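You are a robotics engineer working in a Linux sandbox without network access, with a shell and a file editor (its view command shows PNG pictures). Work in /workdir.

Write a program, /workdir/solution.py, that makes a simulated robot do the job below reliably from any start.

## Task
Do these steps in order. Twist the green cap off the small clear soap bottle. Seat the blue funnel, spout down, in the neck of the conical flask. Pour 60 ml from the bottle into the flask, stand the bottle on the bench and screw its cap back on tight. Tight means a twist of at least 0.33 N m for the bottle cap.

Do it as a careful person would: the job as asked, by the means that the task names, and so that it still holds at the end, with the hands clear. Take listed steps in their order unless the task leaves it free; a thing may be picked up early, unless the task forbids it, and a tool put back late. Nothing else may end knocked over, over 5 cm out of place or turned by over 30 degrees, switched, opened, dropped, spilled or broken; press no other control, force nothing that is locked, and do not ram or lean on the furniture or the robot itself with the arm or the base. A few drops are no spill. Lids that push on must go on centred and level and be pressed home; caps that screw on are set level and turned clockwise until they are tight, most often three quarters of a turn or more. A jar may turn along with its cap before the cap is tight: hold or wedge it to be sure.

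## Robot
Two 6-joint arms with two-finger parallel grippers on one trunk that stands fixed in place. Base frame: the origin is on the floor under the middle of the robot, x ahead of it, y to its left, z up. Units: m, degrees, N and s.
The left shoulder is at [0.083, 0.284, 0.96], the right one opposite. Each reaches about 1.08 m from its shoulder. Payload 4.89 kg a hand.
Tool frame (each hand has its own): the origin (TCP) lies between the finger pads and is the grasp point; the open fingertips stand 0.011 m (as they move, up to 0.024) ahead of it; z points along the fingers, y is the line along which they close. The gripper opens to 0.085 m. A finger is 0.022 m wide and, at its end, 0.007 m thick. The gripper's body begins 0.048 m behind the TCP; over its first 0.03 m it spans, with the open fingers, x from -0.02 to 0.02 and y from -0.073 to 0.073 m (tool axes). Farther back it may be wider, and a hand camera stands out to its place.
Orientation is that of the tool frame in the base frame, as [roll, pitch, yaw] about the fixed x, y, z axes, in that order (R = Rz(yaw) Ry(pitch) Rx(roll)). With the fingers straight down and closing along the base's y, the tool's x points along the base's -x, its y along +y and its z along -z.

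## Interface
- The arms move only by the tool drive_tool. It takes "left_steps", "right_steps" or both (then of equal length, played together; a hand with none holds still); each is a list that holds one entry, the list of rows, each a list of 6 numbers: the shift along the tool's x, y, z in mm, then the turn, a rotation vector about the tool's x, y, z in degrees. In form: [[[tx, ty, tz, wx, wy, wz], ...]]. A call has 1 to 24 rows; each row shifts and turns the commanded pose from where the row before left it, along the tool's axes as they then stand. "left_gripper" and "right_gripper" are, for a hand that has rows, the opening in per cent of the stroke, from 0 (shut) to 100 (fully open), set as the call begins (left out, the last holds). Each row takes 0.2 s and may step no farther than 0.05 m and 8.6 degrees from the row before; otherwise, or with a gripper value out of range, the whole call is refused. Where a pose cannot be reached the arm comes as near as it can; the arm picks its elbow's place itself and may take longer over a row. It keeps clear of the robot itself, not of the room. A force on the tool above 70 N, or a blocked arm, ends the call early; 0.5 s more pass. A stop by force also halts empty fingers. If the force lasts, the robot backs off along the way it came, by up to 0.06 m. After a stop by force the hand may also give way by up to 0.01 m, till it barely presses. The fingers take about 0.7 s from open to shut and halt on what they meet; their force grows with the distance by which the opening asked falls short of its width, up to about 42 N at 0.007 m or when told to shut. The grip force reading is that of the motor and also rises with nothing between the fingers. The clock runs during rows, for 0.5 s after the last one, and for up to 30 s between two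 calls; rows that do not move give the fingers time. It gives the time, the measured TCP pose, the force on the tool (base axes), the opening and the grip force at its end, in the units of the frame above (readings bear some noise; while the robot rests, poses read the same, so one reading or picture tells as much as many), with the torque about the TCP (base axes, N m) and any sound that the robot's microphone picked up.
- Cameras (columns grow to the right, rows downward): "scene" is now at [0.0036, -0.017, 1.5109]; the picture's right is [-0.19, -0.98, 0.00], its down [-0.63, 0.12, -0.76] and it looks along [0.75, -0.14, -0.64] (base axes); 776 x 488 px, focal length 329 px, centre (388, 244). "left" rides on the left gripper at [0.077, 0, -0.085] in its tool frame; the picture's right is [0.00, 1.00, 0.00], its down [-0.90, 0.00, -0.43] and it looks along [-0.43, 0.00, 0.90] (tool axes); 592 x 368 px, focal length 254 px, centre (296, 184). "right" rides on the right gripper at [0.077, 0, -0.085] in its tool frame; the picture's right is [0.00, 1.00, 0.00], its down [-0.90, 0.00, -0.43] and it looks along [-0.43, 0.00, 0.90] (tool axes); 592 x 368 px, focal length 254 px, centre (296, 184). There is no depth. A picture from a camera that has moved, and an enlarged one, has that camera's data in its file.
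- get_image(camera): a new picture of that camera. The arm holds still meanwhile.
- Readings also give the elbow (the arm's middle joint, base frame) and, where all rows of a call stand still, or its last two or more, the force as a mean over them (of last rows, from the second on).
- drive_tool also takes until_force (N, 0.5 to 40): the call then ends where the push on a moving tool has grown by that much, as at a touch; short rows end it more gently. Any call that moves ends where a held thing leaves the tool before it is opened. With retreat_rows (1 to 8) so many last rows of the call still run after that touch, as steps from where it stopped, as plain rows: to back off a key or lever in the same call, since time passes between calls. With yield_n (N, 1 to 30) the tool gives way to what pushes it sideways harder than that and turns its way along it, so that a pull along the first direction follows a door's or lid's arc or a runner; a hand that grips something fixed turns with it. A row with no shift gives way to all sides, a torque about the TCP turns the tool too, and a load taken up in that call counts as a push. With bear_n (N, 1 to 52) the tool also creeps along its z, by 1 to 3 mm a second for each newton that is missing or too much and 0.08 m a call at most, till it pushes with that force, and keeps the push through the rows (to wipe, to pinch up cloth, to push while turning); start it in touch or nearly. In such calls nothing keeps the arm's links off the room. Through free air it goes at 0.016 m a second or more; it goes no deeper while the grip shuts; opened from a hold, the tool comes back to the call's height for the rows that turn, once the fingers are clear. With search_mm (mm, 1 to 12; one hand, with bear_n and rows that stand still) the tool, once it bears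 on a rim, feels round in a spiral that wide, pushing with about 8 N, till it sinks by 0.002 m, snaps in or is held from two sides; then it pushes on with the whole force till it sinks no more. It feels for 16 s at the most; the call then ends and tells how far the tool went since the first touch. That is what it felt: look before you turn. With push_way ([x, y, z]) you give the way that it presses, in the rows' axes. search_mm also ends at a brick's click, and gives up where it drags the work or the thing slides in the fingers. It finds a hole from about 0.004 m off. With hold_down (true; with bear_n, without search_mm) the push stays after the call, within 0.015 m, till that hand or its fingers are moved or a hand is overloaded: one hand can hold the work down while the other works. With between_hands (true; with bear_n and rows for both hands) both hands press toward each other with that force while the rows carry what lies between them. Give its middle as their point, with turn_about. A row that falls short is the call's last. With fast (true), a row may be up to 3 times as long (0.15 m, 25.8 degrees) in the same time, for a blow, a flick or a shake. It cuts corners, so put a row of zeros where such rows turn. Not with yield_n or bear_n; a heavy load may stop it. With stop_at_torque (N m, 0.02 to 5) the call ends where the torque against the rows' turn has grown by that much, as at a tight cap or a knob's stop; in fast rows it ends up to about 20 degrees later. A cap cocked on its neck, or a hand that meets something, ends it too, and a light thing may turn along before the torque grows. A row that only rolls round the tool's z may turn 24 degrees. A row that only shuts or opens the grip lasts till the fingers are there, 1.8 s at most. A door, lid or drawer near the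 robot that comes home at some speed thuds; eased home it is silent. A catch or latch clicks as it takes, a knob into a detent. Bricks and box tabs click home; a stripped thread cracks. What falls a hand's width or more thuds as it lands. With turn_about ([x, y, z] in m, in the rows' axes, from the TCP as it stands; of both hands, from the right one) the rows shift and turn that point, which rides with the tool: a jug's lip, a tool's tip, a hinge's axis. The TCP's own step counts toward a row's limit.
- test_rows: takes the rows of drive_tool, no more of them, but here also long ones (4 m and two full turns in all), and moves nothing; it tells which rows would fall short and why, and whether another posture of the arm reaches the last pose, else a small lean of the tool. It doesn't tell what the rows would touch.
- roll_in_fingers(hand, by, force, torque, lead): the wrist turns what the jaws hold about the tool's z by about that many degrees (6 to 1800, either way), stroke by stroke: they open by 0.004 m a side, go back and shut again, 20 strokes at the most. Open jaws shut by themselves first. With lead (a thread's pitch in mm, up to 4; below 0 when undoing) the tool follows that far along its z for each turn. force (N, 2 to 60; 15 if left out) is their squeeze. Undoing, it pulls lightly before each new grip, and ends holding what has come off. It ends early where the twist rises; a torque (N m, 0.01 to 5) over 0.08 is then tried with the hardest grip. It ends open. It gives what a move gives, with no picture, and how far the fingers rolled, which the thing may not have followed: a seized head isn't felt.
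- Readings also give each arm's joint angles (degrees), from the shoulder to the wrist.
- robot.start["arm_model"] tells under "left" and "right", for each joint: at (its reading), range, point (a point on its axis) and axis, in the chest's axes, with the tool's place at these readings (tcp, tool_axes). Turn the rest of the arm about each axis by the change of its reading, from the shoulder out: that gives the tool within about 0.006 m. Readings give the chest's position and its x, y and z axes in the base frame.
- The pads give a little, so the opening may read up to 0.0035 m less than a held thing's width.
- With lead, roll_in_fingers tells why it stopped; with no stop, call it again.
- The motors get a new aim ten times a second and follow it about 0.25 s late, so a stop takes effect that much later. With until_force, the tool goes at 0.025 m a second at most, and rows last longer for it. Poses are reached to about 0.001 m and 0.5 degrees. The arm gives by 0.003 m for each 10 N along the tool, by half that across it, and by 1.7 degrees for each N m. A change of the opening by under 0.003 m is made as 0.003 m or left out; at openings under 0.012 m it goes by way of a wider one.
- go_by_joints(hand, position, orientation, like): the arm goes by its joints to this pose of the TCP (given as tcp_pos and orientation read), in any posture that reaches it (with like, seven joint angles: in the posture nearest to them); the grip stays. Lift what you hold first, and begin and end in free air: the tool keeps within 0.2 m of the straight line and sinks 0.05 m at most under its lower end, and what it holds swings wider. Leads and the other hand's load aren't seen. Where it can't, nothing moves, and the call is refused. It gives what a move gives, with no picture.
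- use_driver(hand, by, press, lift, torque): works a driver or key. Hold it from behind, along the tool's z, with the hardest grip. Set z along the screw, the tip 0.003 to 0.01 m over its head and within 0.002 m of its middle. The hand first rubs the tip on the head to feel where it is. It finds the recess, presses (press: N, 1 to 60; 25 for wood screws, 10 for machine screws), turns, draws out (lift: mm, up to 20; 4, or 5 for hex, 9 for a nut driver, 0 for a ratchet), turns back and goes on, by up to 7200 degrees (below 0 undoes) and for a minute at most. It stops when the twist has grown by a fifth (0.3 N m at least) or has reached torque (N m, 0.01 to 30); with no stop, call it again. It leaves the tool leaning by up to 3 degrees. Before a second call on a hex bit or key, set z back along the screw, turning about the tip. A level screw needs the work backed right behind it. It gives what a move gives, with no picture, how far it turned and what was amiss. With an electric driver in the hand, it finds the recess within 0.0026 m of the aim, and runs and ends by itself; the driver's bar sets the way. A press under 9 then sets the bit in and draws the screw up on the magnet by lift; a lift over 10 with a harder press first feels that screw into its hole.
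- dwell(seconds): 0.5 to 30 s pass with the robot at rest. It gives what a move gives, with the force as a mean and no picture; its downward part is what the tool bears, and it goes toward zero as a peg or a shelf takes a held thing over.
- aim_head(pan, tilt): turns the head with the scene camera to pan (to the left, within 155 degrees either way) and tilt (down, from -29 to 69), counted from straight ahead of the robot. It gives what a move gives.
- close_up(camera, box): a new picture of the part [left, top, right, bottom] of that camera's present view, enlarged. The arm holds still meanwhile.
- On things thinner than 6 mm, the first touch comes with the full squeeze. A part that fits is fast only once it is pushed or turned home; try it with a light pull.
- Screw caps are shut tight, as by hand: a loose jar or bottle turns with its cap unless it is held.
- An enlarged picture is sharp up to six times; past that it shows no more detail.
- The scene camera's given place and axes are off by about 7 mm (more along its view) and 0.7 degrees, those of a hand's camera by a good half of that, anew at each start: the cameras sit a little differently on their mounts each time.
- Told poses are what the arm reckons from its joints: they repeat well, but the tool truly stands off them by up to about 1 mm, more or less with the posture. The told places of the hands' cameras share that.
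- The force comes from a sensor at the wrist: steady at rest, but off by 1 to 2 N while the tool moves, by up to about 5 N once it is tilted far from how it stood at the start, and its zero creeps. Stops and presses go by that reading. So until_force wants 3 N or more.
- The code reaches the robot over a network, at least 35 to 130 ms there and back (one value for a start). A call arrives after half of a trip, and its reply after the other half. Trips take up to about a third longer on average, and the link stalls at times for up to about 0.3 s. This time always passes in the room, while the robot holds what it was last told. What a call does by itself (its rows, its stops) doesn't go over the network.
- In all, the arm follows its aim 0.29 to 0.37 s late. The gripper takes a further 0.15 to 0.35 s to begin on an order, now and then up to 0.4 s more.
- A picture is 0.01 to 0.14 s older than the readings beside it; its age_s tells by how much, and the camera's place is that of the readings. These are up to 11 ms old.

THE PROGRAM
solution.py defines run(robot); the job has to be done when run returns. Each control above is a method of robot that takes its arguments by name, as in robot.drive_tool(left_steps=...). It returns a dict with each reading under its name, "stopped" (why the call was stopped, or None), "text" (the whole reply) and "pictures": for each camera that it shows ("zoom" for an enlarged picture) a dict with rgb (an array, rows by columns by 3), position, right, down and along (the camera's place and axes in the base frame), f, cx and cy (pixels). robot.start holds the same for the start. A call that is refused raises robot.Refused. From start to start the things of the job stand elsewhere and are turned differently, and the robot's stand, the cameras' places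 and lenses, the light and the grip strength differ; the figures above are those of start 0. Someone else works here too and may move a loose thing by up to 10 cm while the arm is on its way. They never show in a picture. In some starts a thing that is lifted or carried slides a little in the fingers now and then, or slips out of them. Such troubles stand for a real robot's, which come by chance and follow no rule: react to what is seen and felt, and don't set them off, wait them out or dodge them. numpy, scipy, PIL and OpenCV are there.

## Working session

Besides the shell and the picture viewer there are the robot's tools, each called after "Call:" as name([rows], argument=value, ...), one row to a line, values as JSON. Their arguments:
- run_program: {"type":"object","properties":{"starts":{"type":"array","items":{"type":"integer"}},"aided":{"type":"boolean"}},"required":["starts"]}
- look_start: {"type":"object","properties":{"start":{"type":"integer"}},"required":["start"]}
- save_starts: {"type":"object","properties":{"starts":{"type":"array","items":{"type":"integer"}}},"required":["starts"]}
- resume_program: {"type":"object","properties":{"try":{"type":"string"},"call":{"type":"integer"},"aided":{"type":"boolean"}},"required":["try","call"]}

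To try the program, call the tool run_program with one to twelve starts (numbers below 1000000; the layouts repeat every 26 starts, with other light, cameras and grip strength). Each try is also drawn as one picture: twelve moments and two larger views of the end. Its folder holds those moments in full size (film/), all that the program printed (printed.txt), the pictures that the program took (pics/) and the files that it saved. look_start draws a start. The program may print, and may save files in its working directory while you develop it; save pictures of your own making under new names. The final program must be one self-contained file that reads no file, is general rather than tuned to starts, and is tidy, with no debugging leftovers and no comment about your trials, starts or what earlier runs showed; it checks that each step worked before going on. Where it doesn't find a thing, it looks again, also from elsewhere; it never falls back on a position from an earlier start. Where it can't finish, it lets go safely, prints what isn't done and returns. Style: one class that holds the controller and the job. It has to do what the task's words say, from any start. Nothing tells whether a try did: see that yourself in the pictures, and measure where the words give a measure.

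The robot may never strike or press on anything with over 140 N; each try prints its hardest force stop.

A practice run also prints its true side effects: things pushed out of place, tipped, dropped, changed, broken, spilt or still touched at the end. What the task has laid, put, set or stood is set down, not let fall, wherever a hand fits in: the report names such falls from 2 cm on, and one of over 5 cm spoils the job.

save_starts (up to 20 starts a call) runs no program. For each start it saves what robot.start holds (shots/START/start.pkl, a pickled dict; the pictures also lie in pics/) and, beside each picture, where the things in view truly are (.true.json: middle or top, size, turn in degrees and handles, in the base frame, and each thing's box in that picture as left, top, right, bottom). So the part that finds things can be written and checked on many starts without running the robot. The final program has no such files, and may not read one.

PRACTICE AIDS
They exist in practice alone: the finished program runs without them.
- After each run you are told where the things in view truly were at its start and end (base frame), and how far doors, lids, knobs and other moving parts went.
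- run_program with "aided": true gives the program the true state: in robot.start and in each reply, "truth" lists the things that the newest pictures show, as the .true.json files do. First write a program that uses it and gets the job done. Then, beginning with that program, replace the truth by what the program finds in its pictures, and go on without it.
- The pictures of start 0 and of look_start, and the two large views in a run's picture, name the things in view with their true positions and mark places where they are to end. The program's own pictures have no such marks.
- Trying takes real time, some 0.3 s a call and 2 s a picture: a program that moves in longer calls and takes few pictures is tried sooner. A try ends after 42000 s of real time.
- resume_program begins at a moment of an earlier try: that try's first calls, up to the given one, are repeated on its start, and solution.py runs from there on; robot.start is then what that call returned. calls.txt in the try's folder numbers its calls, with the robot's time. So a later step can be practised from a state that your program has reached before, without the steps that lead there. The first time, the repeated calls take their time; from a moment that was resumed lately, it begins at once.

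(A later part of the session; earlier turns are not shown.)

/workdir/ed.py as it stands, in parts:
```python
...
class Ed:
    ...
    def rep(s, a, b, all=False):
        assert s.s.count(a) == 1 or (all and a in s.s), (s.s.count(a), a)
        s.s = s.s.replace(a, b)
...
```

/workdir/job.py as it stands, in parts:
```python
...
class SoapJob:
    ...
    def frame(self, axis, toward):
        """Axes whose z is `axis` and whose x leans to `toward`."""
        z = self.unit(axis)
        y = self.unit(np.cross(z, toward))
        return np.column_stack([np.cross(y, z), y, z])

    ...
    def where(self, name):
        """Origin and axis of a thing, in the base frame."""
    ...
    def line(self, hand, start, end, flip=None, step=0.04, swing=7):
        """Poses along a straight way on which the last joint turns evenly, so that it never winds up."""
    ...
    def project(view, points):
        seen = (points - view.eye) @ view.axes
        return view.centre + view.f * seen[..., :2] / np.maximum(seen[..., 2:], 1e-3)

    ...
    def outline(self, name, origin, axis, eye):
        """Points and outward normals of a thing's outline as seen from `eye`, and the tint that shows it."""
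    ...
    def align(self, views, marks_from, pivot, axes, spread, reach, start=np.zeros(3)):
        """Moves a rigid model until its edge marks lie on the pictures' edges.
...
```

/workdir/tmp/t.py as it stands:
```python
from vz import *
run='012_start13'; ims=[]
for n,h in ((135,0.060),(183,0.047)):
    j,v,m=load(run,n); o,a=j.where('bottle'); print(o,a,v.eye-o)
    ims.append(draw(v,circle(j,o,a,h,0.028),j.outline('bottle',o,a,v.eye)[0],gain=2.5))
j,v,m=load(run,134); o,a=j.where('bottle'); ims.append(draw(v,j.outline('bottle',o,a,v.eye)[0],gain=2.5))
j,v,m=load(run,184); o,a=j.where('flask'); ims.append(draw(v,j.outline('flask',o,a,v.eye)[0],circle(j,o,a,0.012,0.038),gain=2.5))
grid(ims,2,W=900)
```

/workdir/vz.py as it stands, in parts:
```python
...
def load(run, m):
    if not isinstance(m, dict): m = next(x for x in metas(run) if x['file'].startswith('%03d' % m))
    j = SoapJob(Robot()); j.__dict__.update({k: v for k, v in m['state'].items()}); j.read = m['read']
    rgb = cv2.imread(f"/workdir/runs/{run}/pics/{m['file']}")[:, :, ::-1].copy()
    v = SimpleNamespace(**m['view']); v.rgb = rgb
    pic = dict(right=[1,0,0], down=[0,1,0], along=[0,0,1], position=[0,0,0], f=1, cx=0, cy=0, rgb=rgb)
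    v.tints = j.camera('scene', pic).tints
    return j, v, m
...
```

```bash
cd /workdir && sed -n 800,1250p job.py
```

```text
        """Lowers the load slowly to a pose, and a little beyond, until it is borne."""
        if not self.go(hand, p + 0.004 * UP, R, step=0.003, until_force=4):
            if not self.go(hand, p - spare * UP, R, step=0.001, until_force=4):
                raise RuntimeError(f'the {self.held[hand].name} found nothing to rest on')
        return self.pose(hand)[0][2] - p[2]

    def free_spots(self, name, distances, near):
        """Spots on the bare front of the bench, first those that are near and keep these distances from other things."""
        spots = np.mgrid[0.06:0.36:0.02, -0.4:0.4:0.02, 0:1].reshape(3, -1).T + [self.edge, 0, BENCH]
        spots = np.vstack([np.r_[near[:2], BENCH], spots])
        crowding = np.maximum(self.edge + 0.055 - spots[:, 0], 0)
        for other in self.things:
            if other != name:
                crowding += np.maximum(distances[other] - norm((spots - self.where(other)[0])[:, :2], axis=1), 0)
        if self.machine is not None:
            crowding += np.maximum(0.12 - norm(np.maximum(self.machine - spots[:, :2], 0), axis=1), 0)
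        order = np.argsort(norm((spots - near)[:, :2], axis=1) + 8 * crowding)
        return spots[order[(crowding[order] < 0.06) & (spots[order, 0] > self.edge + 0.05)]]

    @contextmanager
    def supposing(self):
        """Lets a plan be tried on a changed world, which is put back afterwards."""
        kept = dict(self.things), dict(self.held), self.seated
        try:
            yield
        finally:
            self.things, self.held, self.seated = kept

    def stand(self, hand, spot):
        """Stands the held thing on the bench and keeps hold of it."""
        name, here = self.held[hand].name, self.pose(hand)[1]
        facing = 0 if abs(here[2, 2]) < 0.95 else 180
        options = []
        for swing in range(-72, 73, 6):
            p, R = self.holding(hand, spot, UP, self.level(self.bearing(hand, spot) + swing + facing))
            options.append((0.0001 * abs(swing), [(p + 0.025 * UP, R), (p, R)]))
        poses = self.choose(hand, self.flip(hand), options, ('arm',), 0.085)[1]
        if poses is None:
            raise RuntimeError(f'no room to stand the {name}')
        self.travel(hand, *poses[0])
        self.examine(name, [hand, OTHER[hand]], 0.003, 2)
        self.touch_down(hand, *self.holding(hand, spot, UP, poses[0][1][:, 0 if facing else 2]), 0.015)

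    def release(self, hand):
        """Lets go of a thing that stands on the bench and leaves it."""
        name = self.held[hand].name
        self.let_go(hand, 100)
        self.things[name] = self.standing(name, self.where(name)[0])
        self.park(hand)

    def fetch(self, name, spot):
        """Brings a thing that is awkward to get at to a better spot, held by its top."""
        origin = self.where(name)[0]
        hand = max(SIDE, key=lambda h: min(self.slanting_grasp(h, name, at)[0] for at in (origin, spot)))
        self.reach_for(hand, name, 1, lambda at: self.slanting_grasp(hand, name, at), 70)
        self.take(hand, name, 0.026, 0.04)
        self.stand(hand, spot)
        self.release(hand)

    # ------------------------------------------------------------------ the bottle and its cap

    def holder_of(self, name):
        return next((hand for hand, load in self.held.items() if load and load.name == name), None)

    def work_spot(self, holder):
        """Where the bottle can stand so that both hands get at it and it is out of the way, as (merit, spot)."""
        origin = self.where('bottle')[0]
        spots = self.free_spots('bottle', {'flask': 0.19, 'funnel': 0.17, 'cap': 0.13}, origin)
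        spots = spots[norm((spots - self.base(OTHER[holder]))[:, :2], axis=1) < 0.86]
        best = (-1, None)
        with self.supposing():
            self.held[holder] = None
            for spot in spots[:80]:
                self.things['bottle'] = (spot, UP)
                merit = self.bottle_grasp(holder, spot)[0]
                if merit > best[0]:
                    merit = min(merit, self.cap_grasp(OTHER[holder], spot + CAP_SEAT * UP)[0])
                if merit > best[0] and not self.seated:
                    merit = min(merit, self.slanting_grasp(self.funnel_hands()[0], 'funnel', self.where('funnel')[0])[0] + 0.008)
                if merit > best[0]:
                    best = (merit, spot)
                if best[0] > ROOMY - 0.008:
                    break
        return best

    def holder_merit(self, hand):
        """How well a hand suits the holding of the bottle, in view of all that is still to be done."""
        origin = self.where('bottle')[0]
        merit, spot = self.work_spot(hand)
        if spot is None:
            return -2
        if self.capped:
            with self.supposing():
                self.seated = True
                self.things['funnel'] = self.standing('funnel', self.where('flask')[0])
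                self.held[hand] = SimpleNamespace(name='bottle', origin=-BODY_GRIP * AHEAD, axis=AHEAD)
                merit += self.pour_way(hand)[0]
        elif not self.holder_of('cap') and self.cap_grasp(OTHER[hand], self.where('cap')[0])[1] is None:
            merit -= 0.03
        return merit + max(self.bottle_grasp(hand, origin)[0], -0.01) - 0.05 * norm(spot - origin)

    def hold_bottle(self, hand):
        if self.bottle_grasp(hand, self.where('bottle')[0])[0] < 0.006:
            self.fetch('bottle', self.work_spot(hand)[1])
        self.reach_for(hand, 'bottle', -1, lambda at: self.bottle_grasp(hand, at), 100)
        self.take(hand, 'bottle', 0.055, 0.064)

    def steady_bottle(self):
        """Gets the bottle held upright on the bench where the other hand reaches its cap. Gives the holding hand."""
        holder = self.holder_of('bottle')
        if holder is None:
            self.locate('bottle')
            holder = max(SIDE, key=self.holder_merit)
            self.hold_bottle(holder)
        spot = self.work_spot(holder)[1]
        if spot is None:
            raise RuntimeError('no free place for the bottle')
        if norm(self.where('bottle')[0] - spot) > 0.005:
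            self.stand(holder, spot)
        return holder

    def uncap(self):
        if self.capped:
            holder = self.steady_bottle()
            capper = OTHER[holder]
            self.reach_for(capper, 'cap', 1, lambda at: self.cap_grasp(capper, at), 70)
            for _ in range(3):
                reply = self.call('roll_in_fingers', hand=capper, by=-900, force=40, lead=-THREAD)
                if 'come off' in str(reply['stopped']):
                    break
            p, R = self.pose(capper)
            self.capped = False
            self.things['cap'] = (p - CAP_GRIP * UP, UP)
            self.take(capper, 'cap', 0.032, 0.04)
            self.creep(capper, p + 0.035 * UP, force=8)
            self.examine('cap', [capper, holder])
        capper = self.holder_of('cap')
        if capper:
            self.stand(capper, self.cap_spot(capper))
            self.release(capper)
        if self.holder_of('bottle'):
            self.release(self.holder_of('bottle'))

    def cap_spot(self, hand):
        """A free spot for the cap that this hand reaches from above."""
        near = self.where('bottle')[0] - 0.1 * SIDE[hand] * LEFT
        for spot in self.free_spots('cap', {'bottle': 0.16, 'flask': 0.17, 'funnel': 0.15}, near):
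            if norm((spot - self.base(hand))[:2]) < 0.83 and self.cap_grasp(hand, spot)[0] > ROOMY - 0.01:
                return spot
        raise RuntimeError('no free place for the cap')

    # ------------------------------------------------------------------ the funnel

    def funnel_hands(self):
        """Which hand picks the funnel up, and which takes it over and seats it."""
        flask, funnel = self.where('flask')[0], self.where('funnel')[0]
        far = {hand: max(norm((funnel - self.base(hand))[:2]), norm((flask - self.base(OTHER[hand]))[:2]) - 0.05) for hand in SIDE}
        picker = 'right' if far['right'] < max(far['left'], 1.03) else 'left'
        return picker, OTHER[picker]

    def pinch(self, hand, around):
        """Poses that lead the fingers along the funnel's wall onto its rim, `around` degrees from its nearest side."""
        origin, axis = self.where('funnel')
        outward = self.turn(axis, around) @ self.frame(axis, -AHEAD)[:, 0]
        R = self.frame(np.cos(np.radians(PINCH)) * axis - np.sin(np.radians(PINCH)) * outward,
                       np.cross(axis, outward) * -SIDE[hand])
        return self.run_in(origin + 0.0555 * outward + 0.005 * R[:, 2], R, 0.075)

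    def find_tab(self, view):
        """The way from the funnel's axis to the tab on its rim, or None if it does not show."""
        origin, axis = self.where('funnel')
        best, most = None, 0.5
        for around in range(0, 360, 4):
            outward = self.turn(axis, around) @ self.frame(axis, -AHEAD)[:, 0]
            along = np.cross(axis, outward)
            spots = [origin + r * outward + t * along for r in (0.063, 0.068, 0.073) for t in (-0.004, 0.004, -0.018, 0.018)]
            pixels = self.project(view, np.array(spots))
            blue = map_coordinates(view.tints[BLUE], pixels.T[::-1] - 0.5, order=1, cval=np.nan).reshape(3, 2, 2)
            contrast = np.min(blue[:, 0].min(1) - blue[:, 1].max(1))
            if contrast > most:
                best, most = outward, contrast
        self.note('tab', best, most)
        return best

    def hand_over(self, picker, seater):
        """Turns the funnel's mouth to the other hand, which pinches its rim."""
        axis = -SIDE[picker] * LEFT
        self.travel(picker, *self.holding(picker, np.array([0.74, 0, BENCH + 0.28]), axis, self.aim(0, 30)[:, 2]))
        self.examine('funnel', [seater, picker, 'scene'])
        p, R = self.pinch(seater, 0)[0]
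        self.travel(seater, p - 0.05 * R[:, 2], R, 100)
        if self.examine('funnel', [seater, picker, 'scene']) < 0.4:
            raise RuntimeError('the funnel was not made out in the hand')
        tab = self.find_tab(self.picture(seater))
        origin, axis = self.where('funnel')
        options = [(0.0002 * abs(around), self.pinch(seater, around)) for around in range(-60, 61, 10)]
        options = [(cost, poses) for cost, poses in options
                   if tab is None or self.angle(self.frame(axis, poses[-1][0] - origin)[:, 0], tab) > 35]
        poses = self.choose(seater, 1, options, ('funnel',), 0.04)[1]
        if poses is None:
            raise RuntimeError('no room to take the funnel over')
        self.go(seater, *poses[0], opening=40)
        self.creep(seater, *poses[-1], force=4)
        self.take(seater, 'funnel', 0, 0.012)
        self.let_go(picker, 60)
        p, R = self.pose(picker)
        self.go(picker, p + 0.04 * axis - 0.05 * R[:, 2])

    def seat_pose(self, hand, azimuth, lift=0.0, lean=0):
        """The tool pose that has the funnel `lift` short of its seat, its axis leaning through the flask's mouth."""
        axis = self.turn(self.level(azimuth - 90), lean * min(lift / 0.08, 1)) @ -UP
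        mouth = self.where('flask')[0] + 0.135 * UP
        return self.holding(hand, mouth - (FUNNEL_SEAT - 0.135 + lift) * axis, axis, self.level(azimuth))

    def seat_way(self, hand):
        """The best way to bring the funnel into the flask, as (merit, azimuth, lean)."""
        bearing = self.bearing(hand, self.where('flask')[0])
        best = (-1, None, None)
        for lean in (0, 14):
            for swing in sorted(range(-80, 81, 10), key=abs):
                poses = [self.seat_pose(hand, bearing + swing, lift, lean) for lift in (0.085, 0.04, 0)]
                poses.append(self.run_in(*poses[-1], 0.05)[0])
                merit = self.choose(hand, 1, [(0.0001 * abs(swing) + 0.0002 * lean, poses)], ('flask', 'arm'), 0.03)[0]
                if merit > best[0]:
                    best = (merit, bearing + swing, lean)
        return best

    def seat_funnel(self):
        picker, seater = self.funnel_hands()
        if not any(self.held.values()):
            for hand in SIDE:
                self.park(hand, 1)
            self.locate('funnel')
            picker, seater = self.funnel_hands()
            self.reach_for(picker, 'funnel', 1, lambda at: self.slanting_grasp(picker, 'funnel', at), 70)
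            self.take(picker, 'funnel', 0.008, 0.022)
            self.hand_over(picker, seater)
        self.examine('funnel', [seater, picker, 'scene'], 0.004, 8)
        self.park(picker)
        for _ in range(4):
            flask = self.locate('flask')
            _, azimuth, lean = self.seat_way(seater)
            if azimuth is None:
                raise RuntimeError('no room at the flask')
            self.travel(seater, *self.seat_pose(seater, azimuth, 0.085, lean))
            if norm(self.locate('flask') - flask) < 0.012:
                break
        self.examine('funnel', [seater, picker, 'scene'], 0.003, 3)
        self.go(seater, *self.seat_pose(seater, azimuth, 0.078, lean))
        if self.follow(seater, [self.seat_pose(seater, azimuth, lift, lean) for lift in np.linspace(0.074, 0.01, 17)], until_force=3):
            raise RuntimeError('the spout met the flask')
        p, R = self.seat_pose(seater, azimuth)
        early = self.touch_down(seater, p, R, 0.012)
        self.note('seat early', early)
        self.let_go(seater, 30)
        self.seated = True
        self.things['funnel'] = self.standing('funnel', self.where('flask')[0])
        self.creep(seater, self.pose(seater)[0] - 0.05 * R[:, 2])
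        self.park(seater)
        self.examine('funnel', ['left', 'right', 'scene'], 0.003, 4)

    # ------------------------------------------------------------------ pouring

    def pour_pose(self, hand, azimuth, sense, tilt):
        """The tool pose that tips the bottle sideways by `tilt`. Its lip is then past the funnel's middle,
        so that what runs back along the neck still drips into the funnel."""
        way = self.level(azimuth + 90 * sense)
        tip = self.turn(np.cross(UP, way), tilt)
        steep = np.radians(np.clip(tilt, 45, 92))
        lip = self.where('funnel')[0] + (0.027 * np.sin(steep) + 0.09 * np.cos(steep)) * UP - 0.01 * self.level(azimuth)
        lip = lip + np.interp(tilt, (0, 40, 82), (-0.13, -0.06, 0.007)) * way
        return self.holding(hand, lip - tip @ (0.138 * UP + 0.0145 * way), tip @ UP, self.level(azimuth))

    def pour_way(self, hand):
        """The best way to pour with this hand, as (merit, azimuth, sense)."""
        bearing = self.bearing(hand, self.where('funnel')[0])
        best = (-1, None, None)
        for swing in sorted(range(-60, 61, 10), key=abs):
            for sense in (SIDE[hand], -SIDE[hand]):
                poses = [self.pour_pose(hand, bearing + swing, sense, tilt) for tilt in (0, 20, 40, 55, 68, 80, 92, 104)]
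                merit = self.choose(hand, -1, [(0.00005 * abs(swing), poses)], ('arm',), 0.06)[0]
                if merit > best[0]:
                    best = (merit, bearing + swing, sense)
        return best


def run(robot):
    SoapJob(robot).run()
```

```bash
cd /workdir && cat dev.py ed.py lg.py vz.py mont.py solution.py fake.py
```

```text
import sys, time, pickle, os, glob, traceback
sys.path.insert(0, '/workdir')
import numpy as np
np.set_printoptions(suppress=True, precision=4, linewidth=200)
import job
from job import *
class Dev(job.SoapJob):
    def __init__(s, robot, state=None):
        super().__init__(robot)
        s.n = 0; s.log = open('log.txt', 'w', buffering=1); s.truth = {}; s.meta = []
        if state:
            d = pickle.load(open(state, 'rb')); s.__dict__.update(d)
    def note(s, *w):
        print(s.n, '   #', *w, file=s.log)
    def call(s, control, **a):
        r = super().call(control, **a); s.n += 1
        if r.get('truth'):
            for t in r['truth']: s.truth[t['name']] = t
        hs = [h for h in SIDE if h+'_steps' in a or a.get('hand') == h]
        o = {k: (len(v[0]) if k.endswith('steps') else v) for k, v in a.items() if k not in ('like', 'position', 'orientation')}
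        line = f"{s.n} {control} {o}"
        for h in hs: line += f" t={r['clock']} p={r[h+'_tcp_pos']} F={r[h+'_force']} T={r[h+'_wrist_torque']} w={r[h+'_width']}/{r[h+'_finger_force']} q={r[h+'_joint angles'][3:]}"
        if 'pictures' in r and r['pictures']:
            fs = sorted(glob.glob('pics/*.png')); line += ' -> '+(os.path.basename(fs[-1]) if fs else '')
            if r.get('truth'): line += ' TRUTH '+'; '.join(f"{t['name'].split()[-1]} {t.get('centre')} y{t.get('yaw')} t{t.get('tilt')}" for t in r['truth'] if t['name'] in ('soap bottle', 'funnel', 'conical flask', 'bottle cap'))
        else:
            ex = [l for l in r['text'].split('\n') if not l.startswith(('clock', 'left_', 'right_', 'chest', 'head pan', 'left joints', 'right joints'))]
            if ex: line += ' >> '+str(ex)
        print(line, file=s.log)
        return r
    def picture(s, name, box=None):
        v = super().picture(name, box)
        fs = sorted(glob.glob('pics/*.png'))
        m = dict(n=s.n, file=os.path.basename(fs[-1]) if fs else '', view={k: x for k, x in vars(v).items() if k not in ('rgb', 'tints')}, truth=dict(s.truth), state=s.state(), read={k: x for k, x in s.read.items() if k not in ('pictures', 'text', 'arm_model')}, caller=[f.name for f in traceback.extract_stack()[-5:-1]])
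        with open('meta.pkl', 'ab') as f: pickle.dump(m, f)
        return v
    def state(s):
        return pickle.loads(pickle.dumps({k: v for k, v in vars(s).items() if k not in ('robot', 'read', 'log', 'meta', 'head', 'lens', 'model')}))
    def save(s, tag):
        d = s.state(); d['model'] = s.model
        if hasattr(s, 'lens'): d['lens'] = s.lens
        pickle.dump(d, open(f'state_{tag}.pkl', 'wb')); s.note('STATE', tag, 'at call', s.n)
    def true_xy(s, name):
        t = s.truth[{'cap': 'soap bottle' if s.capped else 'bottle cap', 'bottle': 'soap bottle', 'flask': 'conical flask', 'funnel': 'funnel'}[name]]
        o = np.array(t['centre'][:2])
        if name == 'funnel': o -= 0.01*s.level(t['yaw'])[:2]
        return o
import re
class Ed:
    def __init__(s, f='/workdir/job.py'): s.f = f; s.s = open(f).read()
    def __enter__(s): return s
    def __exit__(s, t, *a):
        if t is None: open(s.f, 'w').write(s.s)
    def rep(s, a, b, all=False):
        assert s.s.count(a) == 1 or (all and a in s.s), (s.s.count(a), a)
        s.s = s.s.replace(a, b)
    def span(s, name):
        m = re.search(r'(    @staticmethod\n)?    def '+name+r'\(.*?(?=\n    def |\n    @static|\n    # ---|\n\ndef run)', s.s, re.S)
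        assert m, name
        return m.start(), m.end()
    def fn(s, name, new):
        a, b = s.span(name)
        s.s = s.s[:a]+new.strip('\n')+'\n'+s.s[b:] if new.strip() else s.s[:a]+s.s[b+1:]
    def after(s, name, new):
        a, b = s.span(name)
        s.s = s.s[:b]+'\n'+new.strip('\n')+'\n'+s.s[b:]
import sys,re
# usage: lg.py run first last
run=sys.argv[1]; a=int(sys.argv[2]) if len(sys.argv)>2 else 0; b=int(sys.argv[3]) if len(sys.argv)>3 else 9999
last=''
for l in open(f'/workdir/runs/{run}/log.txt'):
    m=re.match(r'(\d+) ',l)
    if m: n=int(m[1])
    if not a<=n<=b: continue
    l=l.rstrip()
    if ' TRUTH ' in l:
        l,t=l.split(' TRUTH ')
        parts=t.split('; '); new=[p for p in parts if p not in last]; last=last+t if len(last)<600 else t
        if new: l+=' T: '+'; '.join(new)
    l=l.replace("'",'').replace('drive_tool ','').replace('_steps','').replace('_gripper','_g').replace(', ',',').replace('close_up {camera: ','cu ').replace('until_force','uf').replace('_zoom.png','')
    l=re.sub(r',box: \[.*?\]\}','',l)
    print(l[:330])
import sys, pickle, glob, os, warnings; warnings.simplefilter('ignore')
sys.path.insert(0, '/workdir')
from job import *
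np.set_printoptions(suppress=True, precision=4, linewidth=200)
class Robot:
    class Refused(Exception): pass
    start = pickle.load(open('/workdir/shots/0/start.pkl', 'rb'))
def metas(run):
    out = []
    with open(f'/workdir/runs/{run}/meta.pkl', 'rb') as f:
        while True:
            try: out.append(pickle.load(f))
            except EOFError: return out
def load(run, m):
    if not isinstance(m, dict): m = next(x for x in metas(run) if x['file'].startswith('%03d' % m))
    j = SoapJob(Robot()); j.__dict__.update({k: v for k, v in m['state'].items()}); j.read = m['read']
    rgb = cv2.imread(f"/workdir/runs/{run}/pics/{m['file']}")[:, :, ::-1].copy()
    v = SimpleNamespace(**m['view']); v.rgb = rgb
    pic = dict(right=[1,0,0], down=[0,1,0], along=[0,0,1], position=[0,0,0], f=1, cx=0, cy=0, rgb=rgb)
    v.tints = j.camera('scene', pic).tints
    return j, v, m
def draw(v, *sets, scale=2, gain=1.0):
    im = v.rgb[:, :, ::-1].astype(np.float32)
    if gain != 1: im = np.clip((im-np.median(im))*gain+128, 0, 255)
    im = cv2.resize(im.astype(np.uint8), None, fx=scale, fy=scale, interpolation=cv2.INTER_CUBIC)
    for pts, col in zip(sets, [(0, 0, 255), (0, 255, 255), (0, 255, 0), (255, 0, 255), (255, 128, 0)]*3):
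        for u in SoapJob.project(v, np.array(pts))*scale:
            if np.all(np.abs(u) < 1e4): cv2.circle(im, tuple(np.round((u-0.5)*16).astype(int)), 16, col, -1, cv2.LINE_AA, 4)
    return im
def circle(j, o, a, h, r, n=48):
    x, y, z = j.frame(a, LEFT+0.3*AHEAD).T; t = np.linspace(0, 2*np.pi, n, endpoint=False)[:, None]
    return o+h*z+r*(np.cos(t)*x+np.sin(t)*y)
def grid(ims, cols, out='/workdir/tmp/m.png', W=None):
    W = W or ims[0].shape[1]; ims = [cv2.resize(i, (W, int(W*0.625)), interpolation=cv2.INTER_AREA) for i in ims]
    while len(ims) % cols: ims.append(np.zeros_like(ims[0]))
    cv2.imwrite(out, np.vstack([np.hstack(ims[i:i+cols]) for i in range(0, len(ims), cols)]))
def side(j,v,o,a,z0,z1,half,res,gain=3):
    x,y,z=j.frame(a,v.eye-o).T
    A=np.arange(-half,half,res); Z=np.arange(z1,z0,-res)
    P=o+A[None,:,None]*y+Z[:,None,None]*z
    uv=(j.project(v,P)-0.5).astype(np.float32)
    im=cv2.remap(v.rgb[:,:,::-1].copy(),uv[...,0],uv[...,1],cv2.INTER_CUBIC).astype(np.float32)
    im=np.clip((im-np.median(im))*gain+128,0,255).astype(np.uint8)
    for k in range(int(-half*200),int(half*200)+1):
        c=int(round((k/200+half)/res)); cv2.line(im,(c,0),(c,8),(0,0,255)); cv2.putText(im,str(k*5),(c-8,20),0,0.35,(0,0,255))
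    for k in range(0,30):
        r=int(round((z1-k/200)/res)); cv2.line(im,(0,r),(8,r),(0,0,255)); cv2.putText(im,str(k*5),(10,r+3),0,0.35,(0,0,255))
    return im
import sys, cv2, numpy as np, glob, os
# usage: mont.py out cols width files...
out, cols, W = sys.argv[1], int(sys.argv[2]), int(sys.argv[3])
ims = []
for f in sys.argv[4:]:
    im = cv2.imread(f)
    if im is None: continue
    im = cv2.resize(im, (W, int(W*0.629)), interpolation=cv2.INTER_AREA if im.shape[1] > W else cv2.INTER_CUBIC)
    parts = f.split('/')
    cv2.putText(im, (parts[1] if len(parts) > 2 else '')+' '+parts[-1][:-4], (4, 14), 0, 0.45, (0, 255, 255), 1)
    ims.append(im)
while len(ims) % cols: ims.append(np.zeros_like(ims[0]))
cv2.imwrite(out, np.vstack([np.hstack(ims[i:i+cols]) for i in range(0, len(ims), cols)]))
import sys; sys.path.insert(0, '/workdir')
from dev import *
def run(robot):
    d = Dev(robot, '/workdir/runs/011_start13/state_seat_funnel.pkl')
    try:
        for h in SIDE: d.park(h)
        d.picture('scene')
        d.examine('funnel', ['left', 'right', 'scene'])
        d.tab = d.find_tab(d.close_up('scene', d.where('funnel')[0], 0.09))
        d.locate('bottle')
        d.hold_bottle('left')
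        m, az, se = d.pour_way('left'); d.note(m, az, se)
        fl = d.where('flask')[0]
        P = lambda t: d.pour_pose('left', az, se, t)
        def level(tag):
            o, a = d.where('bottle')
            d.note('LEVEL', tag)
            d.picture('left'); d.close_up('left', o+0.05*a, 0.04)
            d.close_up('right', fl+0.03*UP, 0.06)
        d.travel('left', *P(0))
        level('start'); d.save('ready')
        for top, hold in ((84, 8), (86, 8), (86, 12), (90, 5), (90, 10), (93, 10)):
            d.follow('left', [P(t) for t in np.linspace(0, top-15, 14)[1:]])
            d.follow('left', [P(t) for t in [*np.linspace(top-15, top, 9)[1:], *[top]*hold, top-5, top-11, top-17]])
            d.picture('left')
            d.follow('left', [P(t) for t in np.linspace(top-17, 0, 14)[1:]])
            d.call('dwell', seconds=1)
            level((top, hold))
        d.close_up('scene', fl, 0.2); d.close_up('right', fl, 0.2)
        d.stand('left', np.array([0.72, 0.1, 0.8])); d.save('poured')
        for azi, pitch, dist, z in ((30, 35, 0.12, 0.06), (10, 30, 0.09, 0.07)):
            d.travel('right', fl-dist*d.level(azi)+z*UP, d.aim(azi, pitch))
            d.picture('right'); d.close_up('right', fl+0.015*UP, 0.045)
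    except Exception as e:
        print('FAILED', repr(e)); d.note(traceback.format_exc()); d.save('failed')
"""Kinematic stand-in: checks planning only."""
import sys, pickle, json, glob, time, traceback
import warnings; warnings.simplefilter("ignore")
from job import *
np.set_printoptions(suppress=True, precision=3, linewidth=200)
class Robot:
    class Refused(Exception): pass
def truth(s):
    t = json.load(open(glob.glob(f'/workdir/shots/{s}/pics/*scene.true.json')[0]))
    t = t if isinstance(t, list) else t.get('things', t)
    return {x['name']: x for x in t}
class Fake(SoapJob):
    def __init__(s, n, rng=None, verbose=False):
        r = Robot(); r.start = pickle.load(open(f'/workdir/shots/{n}/start.pkl', 'rb'))
        super().__init__(r); s.read = dict(r.start); s.t = 0; s.verbose = verbose; s.least = 1; s.rng = rng
        T = truth(n)
        for k, v in (('bottle', 'soap bottle'), ('funnel', 'funnel'), ('flask', 'conical flask')):
            s.things[k] = (np.r_[T[v]['centre'][:2], BENCH], UP)
        s.edge, *m = pickle.load(open('/workdir/tmp/bench.pkl', 'rb'))[n]; s.machine = np.array(m)
        if rng is not None:
            for _ in range(100):
                k = rng.choice(list(s.things)); a = rng.uniform(0, 6.28); o = s.things[k][0]+rng.uniform(0.05, 0.1)*np.array([np.cos(a), np.sin(a), 0])
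                rad = dict(bottle=.031, funnel=.07, flask=.042)
                if o[0] > s.edge+rad[k] and norm(np.maximum(s.machine-o[:2], 0)) > rad[k]+0.02 and all(norm(o-s.things[j][0]) > rad[k]+rad[j]+0.02 for j in s.things if j != k):
                    s.things[k] = (o, UP); s.moved = (k, o); break
        for h in SIDE: s.place(h, *s.lookout(h, 1), 1)
    def place(s, h, p, R, flip):
        a = s.posture(h, p, R, flip)
        s.read[h+'_tcp_pos'] = list(p); s.read[h+'_orientation'] = list(Rotation.from_matrix(R).as_euler('xyz', degrees=True)); s.read[h+'_joint angles'] = list(a.joints)
        return a
    def note(s, *w):
        if s.verbose: print('   #', *w)
    def call(s, control, **a):
        stopped = None
        if control == 'drive_tool':
            for h in SIDE:
                if h+'_steps' not in a: continue
                rows = a[h+'_steps'][0]; s.t += 0.2*len(rows)+0.6
                if h+'_gripper' in a:
                    w = a[h+'_gripper']*0.00085
                    if w == 0:
                        p, R = s.pose(h)
                        w = 0.037 if R[2, 2] < -0.98 else 0.0605 if s.flip(h) < 0 else 0.002 if p[2] > 1 else 0.012 if norm((p-s.where('funnel')[0])[:2]) < 0.03 else 0.037
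                    s.read[h+'_width'] = w
                for row in rows:
                    assert norm(row[:3]) <= 50 and (norm(row[3:]) <= 8.6 or (norm(row[:5]) < 1e-6 and abs(row[5]) <= 24)), row
                    p, R = s.pose(h); q0 = np.array(s.read[h+'_joint angles'])
                    arm = s.place(h, p+R@row[:3]/1000, R@Rotation.from_rotvec(row[3:], degrees=True).as_matrix(), s.flip(h))
                    if not arm.fits: raise RuntimeError(f'FAKE unreachable {h} {s.pose(h)[0]} {arm.joints}')
                    if abs(arm.joints-q0).max() > 30: raise RuntimeError(f'FAKE jump {h} {q0} {arm.joints}')
                    if 'until_force' in a:
                        s.t += max(0, norm(row[:3])/25-0.2)
                        if s.held[h] and norm(row[:3]) < 1.01 and norm(row[:3]) > 0.5:
                            n = s.held[h].name; z = s.where(n)[0][2]
                            if z <= BENCH+{'funnel': FUNNEL_SEAT, 'bottle': 0, 'cap': 0 if z < 0.85 else CAP_SEAT+0.008}[n]: stopped = 'touch'; break
                if s.verbose: print(h, len(rows), np.array(s.read[h+'_tcp_pos']), np.array(s.read[h+'_joint angles']).round(), [f.name for f in traceback.extract_stack()[-5:-2]])
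        elif control == 'go_by_joints':
            s.place(a['hand'], np.array(a['position']), Rotation.from_euler('xyz', a['orientation'], degrees=True).as_matrix(), np.sign(a['like'][5])); s.t += 4
        elif control == 'roll_in_fingers':
            h = a['hand']; p, R = s.pose(h); q = s.read[h+'_joint angles'][6]
            s.place(h, p-0.008*UP*np.sign(a['by']), R@s.turn(UP, SIDE[h]*(160*np.sign(a['by'])*SIDE[h]-q)), 1); s.t += 33
            stopped = 'it has come off' if a['by'] < 0 else 'twist'
        return dict(s.read, stopped=stopped, text='')
    def find(s, *a, **k): s.t += 0.3; return True
    def examine(s, *a, **k): s.t += 0.6; return 1
    def take(s, h, n, *a): s.log = getattr(s, 'log', '')+f' {h[0]}:{n}'; return super().take(h, n, *a)
    def picture(s, *a, **k): return None
    def find_tab(s, *a):
        return s.turn(s.where('funnel')[1], (s.rng or np.random.default_rng(0)).uniform(0, 360))@AHEAD
    def choose(s, *a, **k):
        r = super().choose(*a, **k); s.last = r[0]; return r
if __name__ == '__main__':
    steps = sys.argv[1].split(','); starts = eval(sys.argv[2]); seeds = eval(sys.argv[3]) if len(sys.argv) > 3 else [None]
    bad = 0
    for n in starts:
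        for seed in seeds:
            f = Fake(n, None if seed is None else np.random.default_rng(seed*100+n), len(sys.argv) > 4); t = time.process_time(); out = []
            try:
                for st in steps:
                    getattr(f, st)(); out.append(f'{st} {f.t:.0f}s')
                if seed is None: print(n, out, {k: f.where(k)[0][:2] for k in ('bottle', 'cap')}, f.log, f'cpu {time.process_time()-t:.1f}')
            except RuntimeError as e:
                bad += 1; print(n, seed, 'FAIL', st, e, getattr(f, 'moved', ''), [x.name for x in traceback.extract_tb(e.__traceback__)][1:5])
    print('bad', bad)
```

```bash
cd /workdir && cat t.py; ls runs; ls runs/013_start13; cd runs/013_start13 && python ../../mont.py /workdir/tmp/m.png 3 592 pics/143* pics/152* pics/161* pics/170* pics/179* pics/188* pics/197* pics/207* pics/211*
```

```text
from vz import *
import job
run='013_start13'; ims=[]
j,ref,m=load(run,143); o,a=j.where('flask'); print(o, ref.eye-o, ref.f)
sh,_,s=j.align([ref],lambda e:j.outline('flask',o,a,e),o,np.eye(3),[.01,.01,0,0,0,0],0.003); print(sh,s); o=o+sh
for n in (152,161,170,188):
    j,v,m=load(run,n)
    d=v.tints-ref.tints
    for k in (0,2):
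        im=np.clip(d[k]*35+80,0,255).astype(np.uint8)[60:240,170:440]
        ims.append(cv2.cvtColor(cv2.resize(im,None,fx=1.6,fy=1.6),cv2.COLOR_GRAY2BGR))
cv2.imwrite('tmp/m.png',np.vstack([np.hstack(ims[0::2]),np.hstack(ims[1::2])]))
003_start0
004_start0
005_start13
006_start13
007_start1
007_start11
007_start15
007_start16
007_start20
007_start21
007_start23
007_start24
007_start5
007_start6
007_start8
007_start9
008_start0
008_start15
008_start20
008_start21
008_start23
008_start8
009_start13
009_start20
009_start4
010_start13
011_start13
012_start13
013_start13
calls.txt
film
film.png
log.txt
meta.pkl
pics
printed.txt
solution.py
state_poured.pkl
state_ready.pkl
```

View /workdir/tmp/m.png

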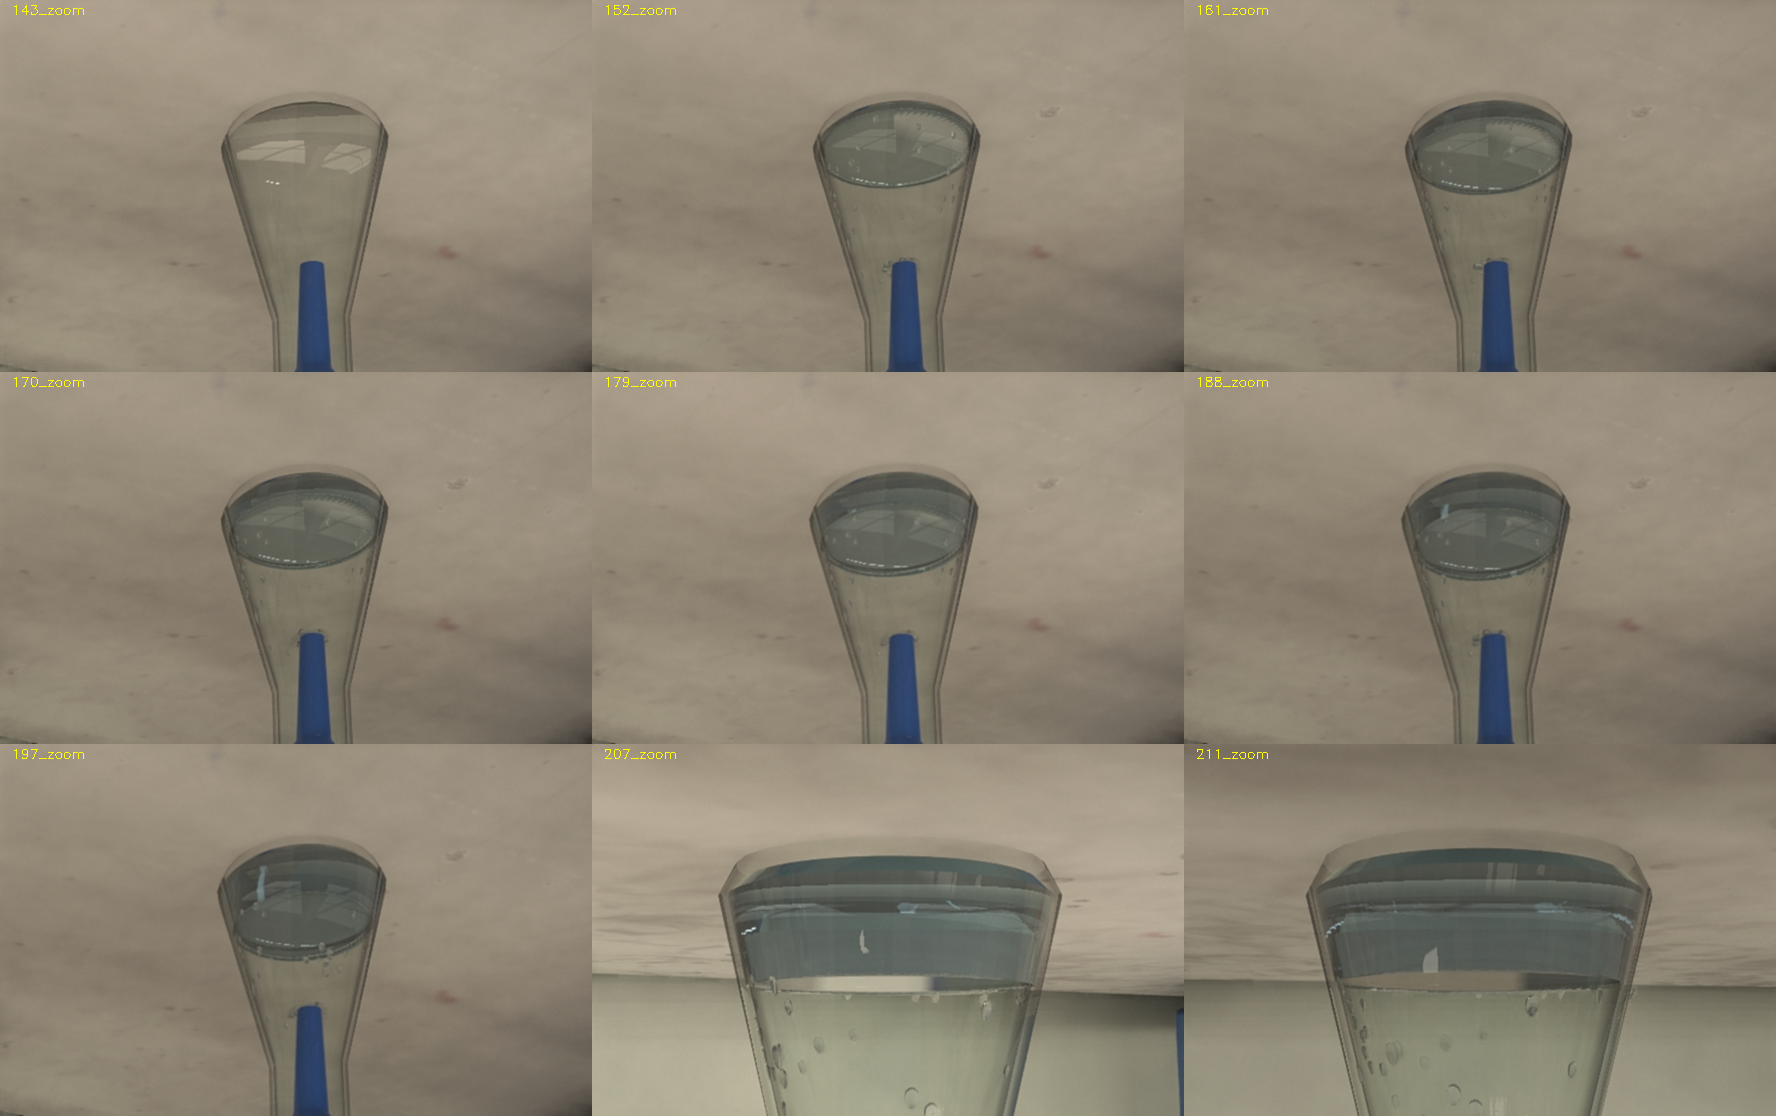

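```bash
cd /workdir && python - <<'E'
from ed import Ed
with Ed() as e:
    e.rep("'flask': [(0, 0), (0.033, 0), (0.0417, 0.0075)", "'flask': [(0, 0), (0.0372, 0), (0.0416, 0.0075)")
E
cat > t.py <<'E'
from vz import *
run='013_start13'; ims=[]
def rin(h): return np.interp(h,[0.003,0.0072,0.1],[0.0323,0.0394,0.0394-0.247*0.0928])
for n in (143,152,161,170,179,188,197,207,211):
    j,v,m=load(run,n); o,a=j.where('flask')
    sh,Rr,s=j.align([v],lambda e:j.outline('flask',o,a,e),o,np.eye(3),[.01,.01,0,0,0,0],0.003); print(n,sh,s, v.eye-o); o=o+sh
    x,y,z=j.frame(a,v.eye-o).T
    col=[]
    for side in (1,-1):
        A=np.radians(np.linspace(-60,60,190)); H=np.arange(0.04,0.0,-0.0001)
        P=o+rin(H)[:,None,None]*(side*np.cos(A)[None,:,None]*x+np.sin(A)[None,:,None]*y)+H[:,None,None]*z
        uv=(j.project(v,P)-0.5).astype(np.float32)
        im=cv2.remap(v.rgb[:,:,::-1].copy(),uv[...,0],uv[...,1],cv2.INTER_CUBIC).astype(np.float32)
        im=np.clip((im-110)*2+128,0,255).astype(np.uint8)
        for k in range(0,40,2):
            r=int(400-k*10); cv2.line(im,(0,r),(6,r),(0,0,255)); 
            if k%4==0: cv2.putText(im,str(k),(8,r+3),0,0.35,(0,0,255))
        col.append(im)
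    ims.append(np.vstack(col))
cv2.imwrite('tmp/m.png',np.hstack(ims))
E
python t.py
```

```text
143 [-0.0025  0.0002  0.    ] [np.float64(0.8170731707317073)] [-0.5397 -0.4265  0.3971]
152 [-0.0023  0.0003  0.    ] [np.float64(0.823170731707317)] [-0.5397 -0.4265  0.3971]
161 [-0.0023  0.0002  0.    ] [np.float64(0.8292682926829268)] [-0.5397 -0.4265  0.3971]
170 [-0.0024  0.0001  0.    ] [np.float64(0.8292682926829268)] [-0.5397 -0.4265  0.3971]
179 [-0.0024  0.0001  0.    ] [np.float64(0.823170731707317)] [-0.5397 -0.4267  0.397 ]
188 [-0.0024  0.0001  0.    ] [np.float64(0.823170731707317)] [-0.5397 -0.4267  0.397 ]
197 [-0.0024  0.0001  0.    ] [np.float64(0.823170731707317)] [-0.5397 -0.4267  0.397 ]
207 [-0.0032 -0.0013  0.    ] [np.float64(0.5130135462834284)] [-0.2026 -0.115   0.0435]
211 [-0.002  -0.0004  0.    ] [np.float64(0.5236000952782569)] [-0.1977 -0.0336  0.0434]
```

View /workdir/tmp/m.png

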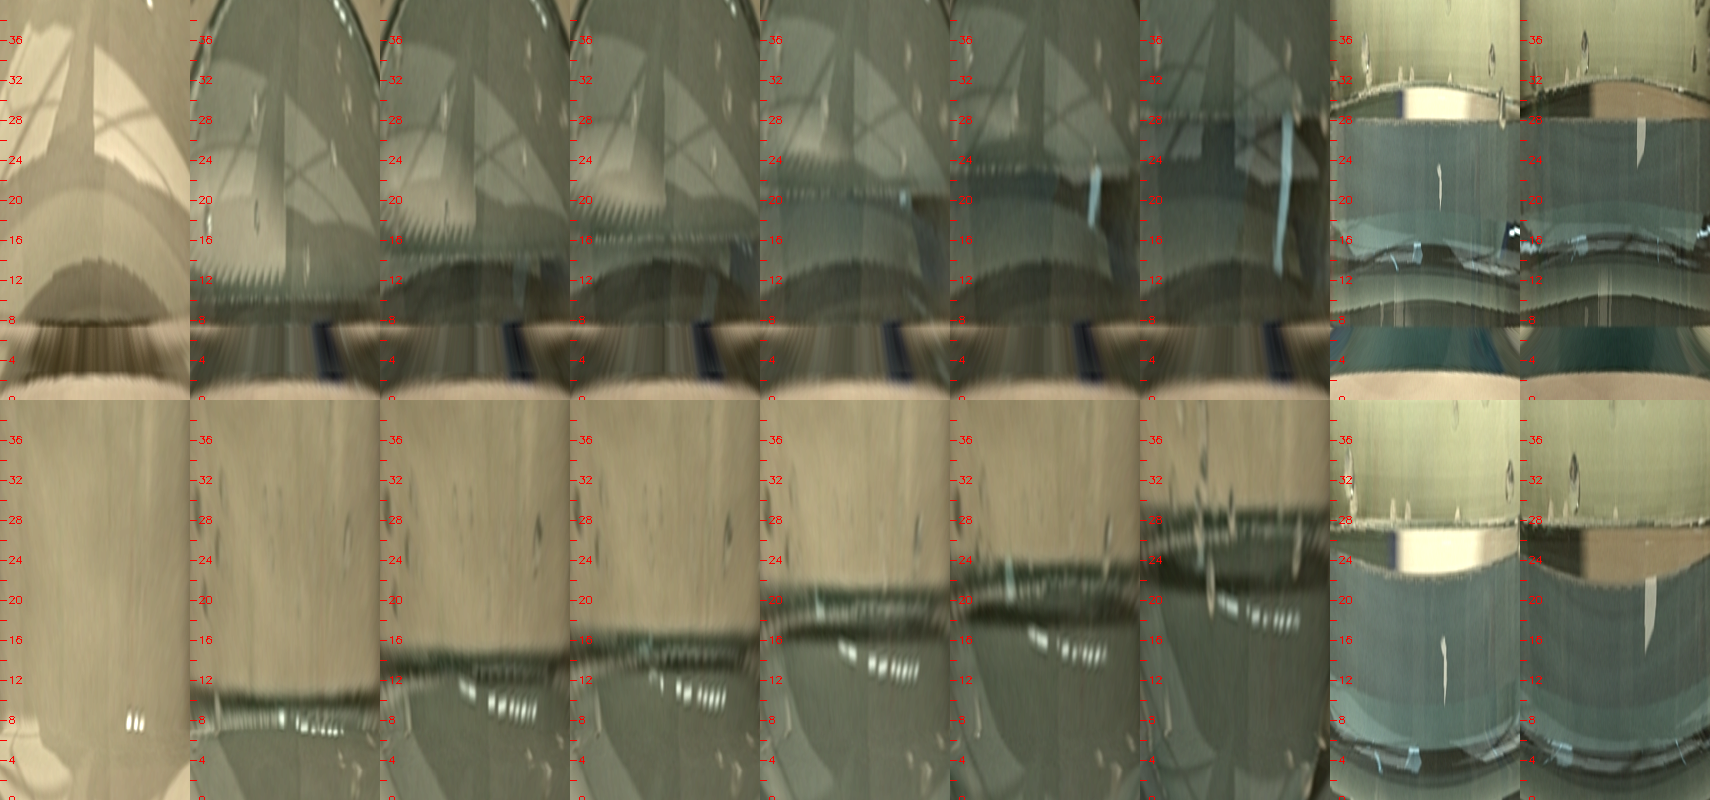

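```bash
cd /workdir/runs/013_start13 && python ../../mont.py /workdir/tmp/m.png 4 440 pics/141* pics/142* pics/150* pics/151* pics/159* pics/160* pics/168* pics/169* pics/177* pics/178* pics/186* pics/187* pics/195* pics/196*; cd /workdir; python lg.py 013_start13 95 135; cat runs/013_start13/printed.txt | tail -30
```

```text
96 {left: 6} t=168.4 p=[0.55,0.3606,1.1999] F=[0.1,1.1,-0.8] T=[-0.11,-0.08,-0.15] w=0.026/0.1 q=[119.0,125.6,50.7,-47.6]
97 {left: 2,left_g: 100} t=170.6 p=[0.5501,0.3606,1.1998] F=[0.2,0.9,-1.0] T=[-0.11,-0.08,-0.15] w=0.0847/0.1 q=[118.9,125.5,50.7,-47.6]
98 {right: 6} t=172.5 p=[0.5497,-0.3595,1.2] F=[-2.9,-1.0,0.1] T=[0.07,-0.25,-0.02] w=0.0508/0.0 q=[119.1,125.7,50.5,-47.8]
99 {right: 2,right_g: 100} t=174.2 p=[0.5498,-0.3595,1.2] F=[-2.6,-1.3,0.3] T=[0.08,-0.2,0.03] w=0.0847/0.0 q=[119.1,125.7,50.5,-47.8]
100 get_image {camera: scene} -> 122_scene.png T: bottle [0.698,0.032,0.869] y173.0 t0; funnel [0.989,0.001,0.937] y-95.0 t177; flask [0.99,0.011,0.867] y-180.0 t0
101 cu left -> 123
102 cu right -> 124
103 cu scene -> 125
103    # examine funnel [-0.0004  0.0002 -0.0008] 3.49 [1.   0.98 0.46]
104 cu scene -> 126
104    # tab [-0.1044 -0.9943  0.0235] 1.1793206
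105 cu left -> 127
105    # confirm left bottle [0.6987 0.0303 0.8   ] 0.51
106 go_by_joints {hand: left} t=178.9 p=[0.5496,0.3607,1.1998] F=[0.8,0.8,-0.5] T=[0.01,-0.07,-0.19] w=0.0847/0.1 q=[108.0,-22.3,-38.2,-19.9]
107 {left: 12,left_g: 100} t=182.2 p=[0.6409,0.0659,1.001] F=[0.7,2.1,-0.8] T=[-0.02,-0.08,-0.35] w=0.0847/0.0 q=[111.6,32.1,-73.2,-1.8]
108 cu left -> 130 T: cap [0.865,-0.239,0.809] y-39.0 t0
108    # confirm left bottle [0.6987 0.0321 0.8   ] 0.49
109 cu right -> 131
109    # confirm right bottle [0.6963 0.0353 0.8   ] 0.56
110 {left: 5} t=184.2 p=[0.6364,0.0718,0.8561] F=[1.2,0.8,-0.9] T=[0.0,-0.09,-0.23] w=0.0847/0.0 q=[117.7,53.3,-70.9,-2.0]
111 cu left -> 134
111    # confirm left bottle [0.6985 0.031  0.8   ] 0.58
112 {left: 15,uf: 4} t=188.0 p=[0.699,0.0314,0.8481] F=[0.0,1.1,-0.8] T=[-0.01,-0.1,-0.18] w=0.0847/0.1 q=[104.6,47.2,-74.7,-1.6]
113 cu left -> 136
113    # confirm left bottle [0.6976 0.0325 0.8   ] 0.56
114 {left: 2} t=189.3 p=[0.6981,0.0323,0.8483] F=[0.8,1.1,-1.2] T=[-0.04,-0.15,-0.24] w=0.0847/0.1 q=[105.0,48.2,-74.7,-1.7]
115 {left: 2,left_g: 0} t=191.8 p=[0.698,0.0323,0.8483] F=[0.2,1.3,-1.1] T=[-0.01,-0.13,-0.22] w=0.0607/43.0 q=[105.0,48.2,-74.7,-1.7]
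115    # 0.006767288037809814 -23.689750979237875 -1
116 {left: 24} t=197.5 p=[1.0389,0.1484,0.9918] F=[0.8,1.3,-2.6] T=[0.03,-0.07,-0.27] w=0.0605/42.5 q=[27.6,-3.4,-69.5,-2.3]
116    # LEVEL start
117 get_image {camera: left} -> 141_left.png T: bottle [1.039,0.149,1.012] y-177.0 t0
118 cu left -> 142
119 cu right -> 143
119    # STATE ready at call 119
120 {left: 13} t=201.2 p=[1.0222,0.1101,1.0392] F=[1.0,1.3,-2.6] T=[0.06,-0.07,-0.29] w=0.0605/41.6 q=[33.0,1.3,-79.3,-69.6]
121 {left: 19} t=205.8 p=[1.0224,0.1126,1.0376] F=[0.2,1.3,-2.3] T=[0.05,-0.09,-0.23] w=0.0596/37.7 q=[33.3,1.5,-79.1,-68.0]
122 get_image {camera: left} -> 146_left.png T: bottle [1.013,0.096,1.045] y169.0 t68; cap [0.865,-0.239,0.809] y-39.0 t0
123 {left: 13} t=209.2 p=[1.0396,0.148,0.993] F=[1.4,1.4,-2.5] T=[0.01,-0.08,-0.3] w=0.0583/41.8 q=[27.6,-3.1,-69.7,-2.1]
124 dwell {seconds: 1}
124    # LEVEL (84,8)
125 get_image {camera: left} -> 150_left.png T: bottle [1.037,0.149,1.013] y-169.0 t1
126 cu left -> 151
127 cu right -> 152
128 {left: 13} t=214.5 p=[1.0205,0.1081,1.0389] F=[1.0,1.2,-2.4] T=[0.06,-0.09,-0.25] w=0.0583/41.8 q=[33.6,1.7,-79.4,-71.2]
129 {left: 19} t=219.1 p=[1.0223,0.1101,1.0392] F=[0.8,1.2,-1.7] T=[0.07,-0.04,-0.24] w=0.0583/41.8 q=[32.9,1.4,-79.6,-70.0]
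130 get_image {camera: left} -> 155_left.png T: bottle [1.013,0.094,1.046] y169.0 t70; cap [0.865,-0.239,0.809] y-39.0 t0
131 {left: 13} t=222.5 p=[1.0388,0.148,0.9926] F=[0.7,1.4,-1.7] T=[0.04,-0.04,-0.27] w=0.0583/42.1 q=[28.1,-2.7,-69.3,-2.1]
132 dwell {seconds: 1}
132    # LEVEL (86,8)
133 get_image {camera: left} -> 159_left.png T: bottle [1.036,0.149,1.013] y-169.0 t1
134 cu left -> 160
135 cu right -> 161
```

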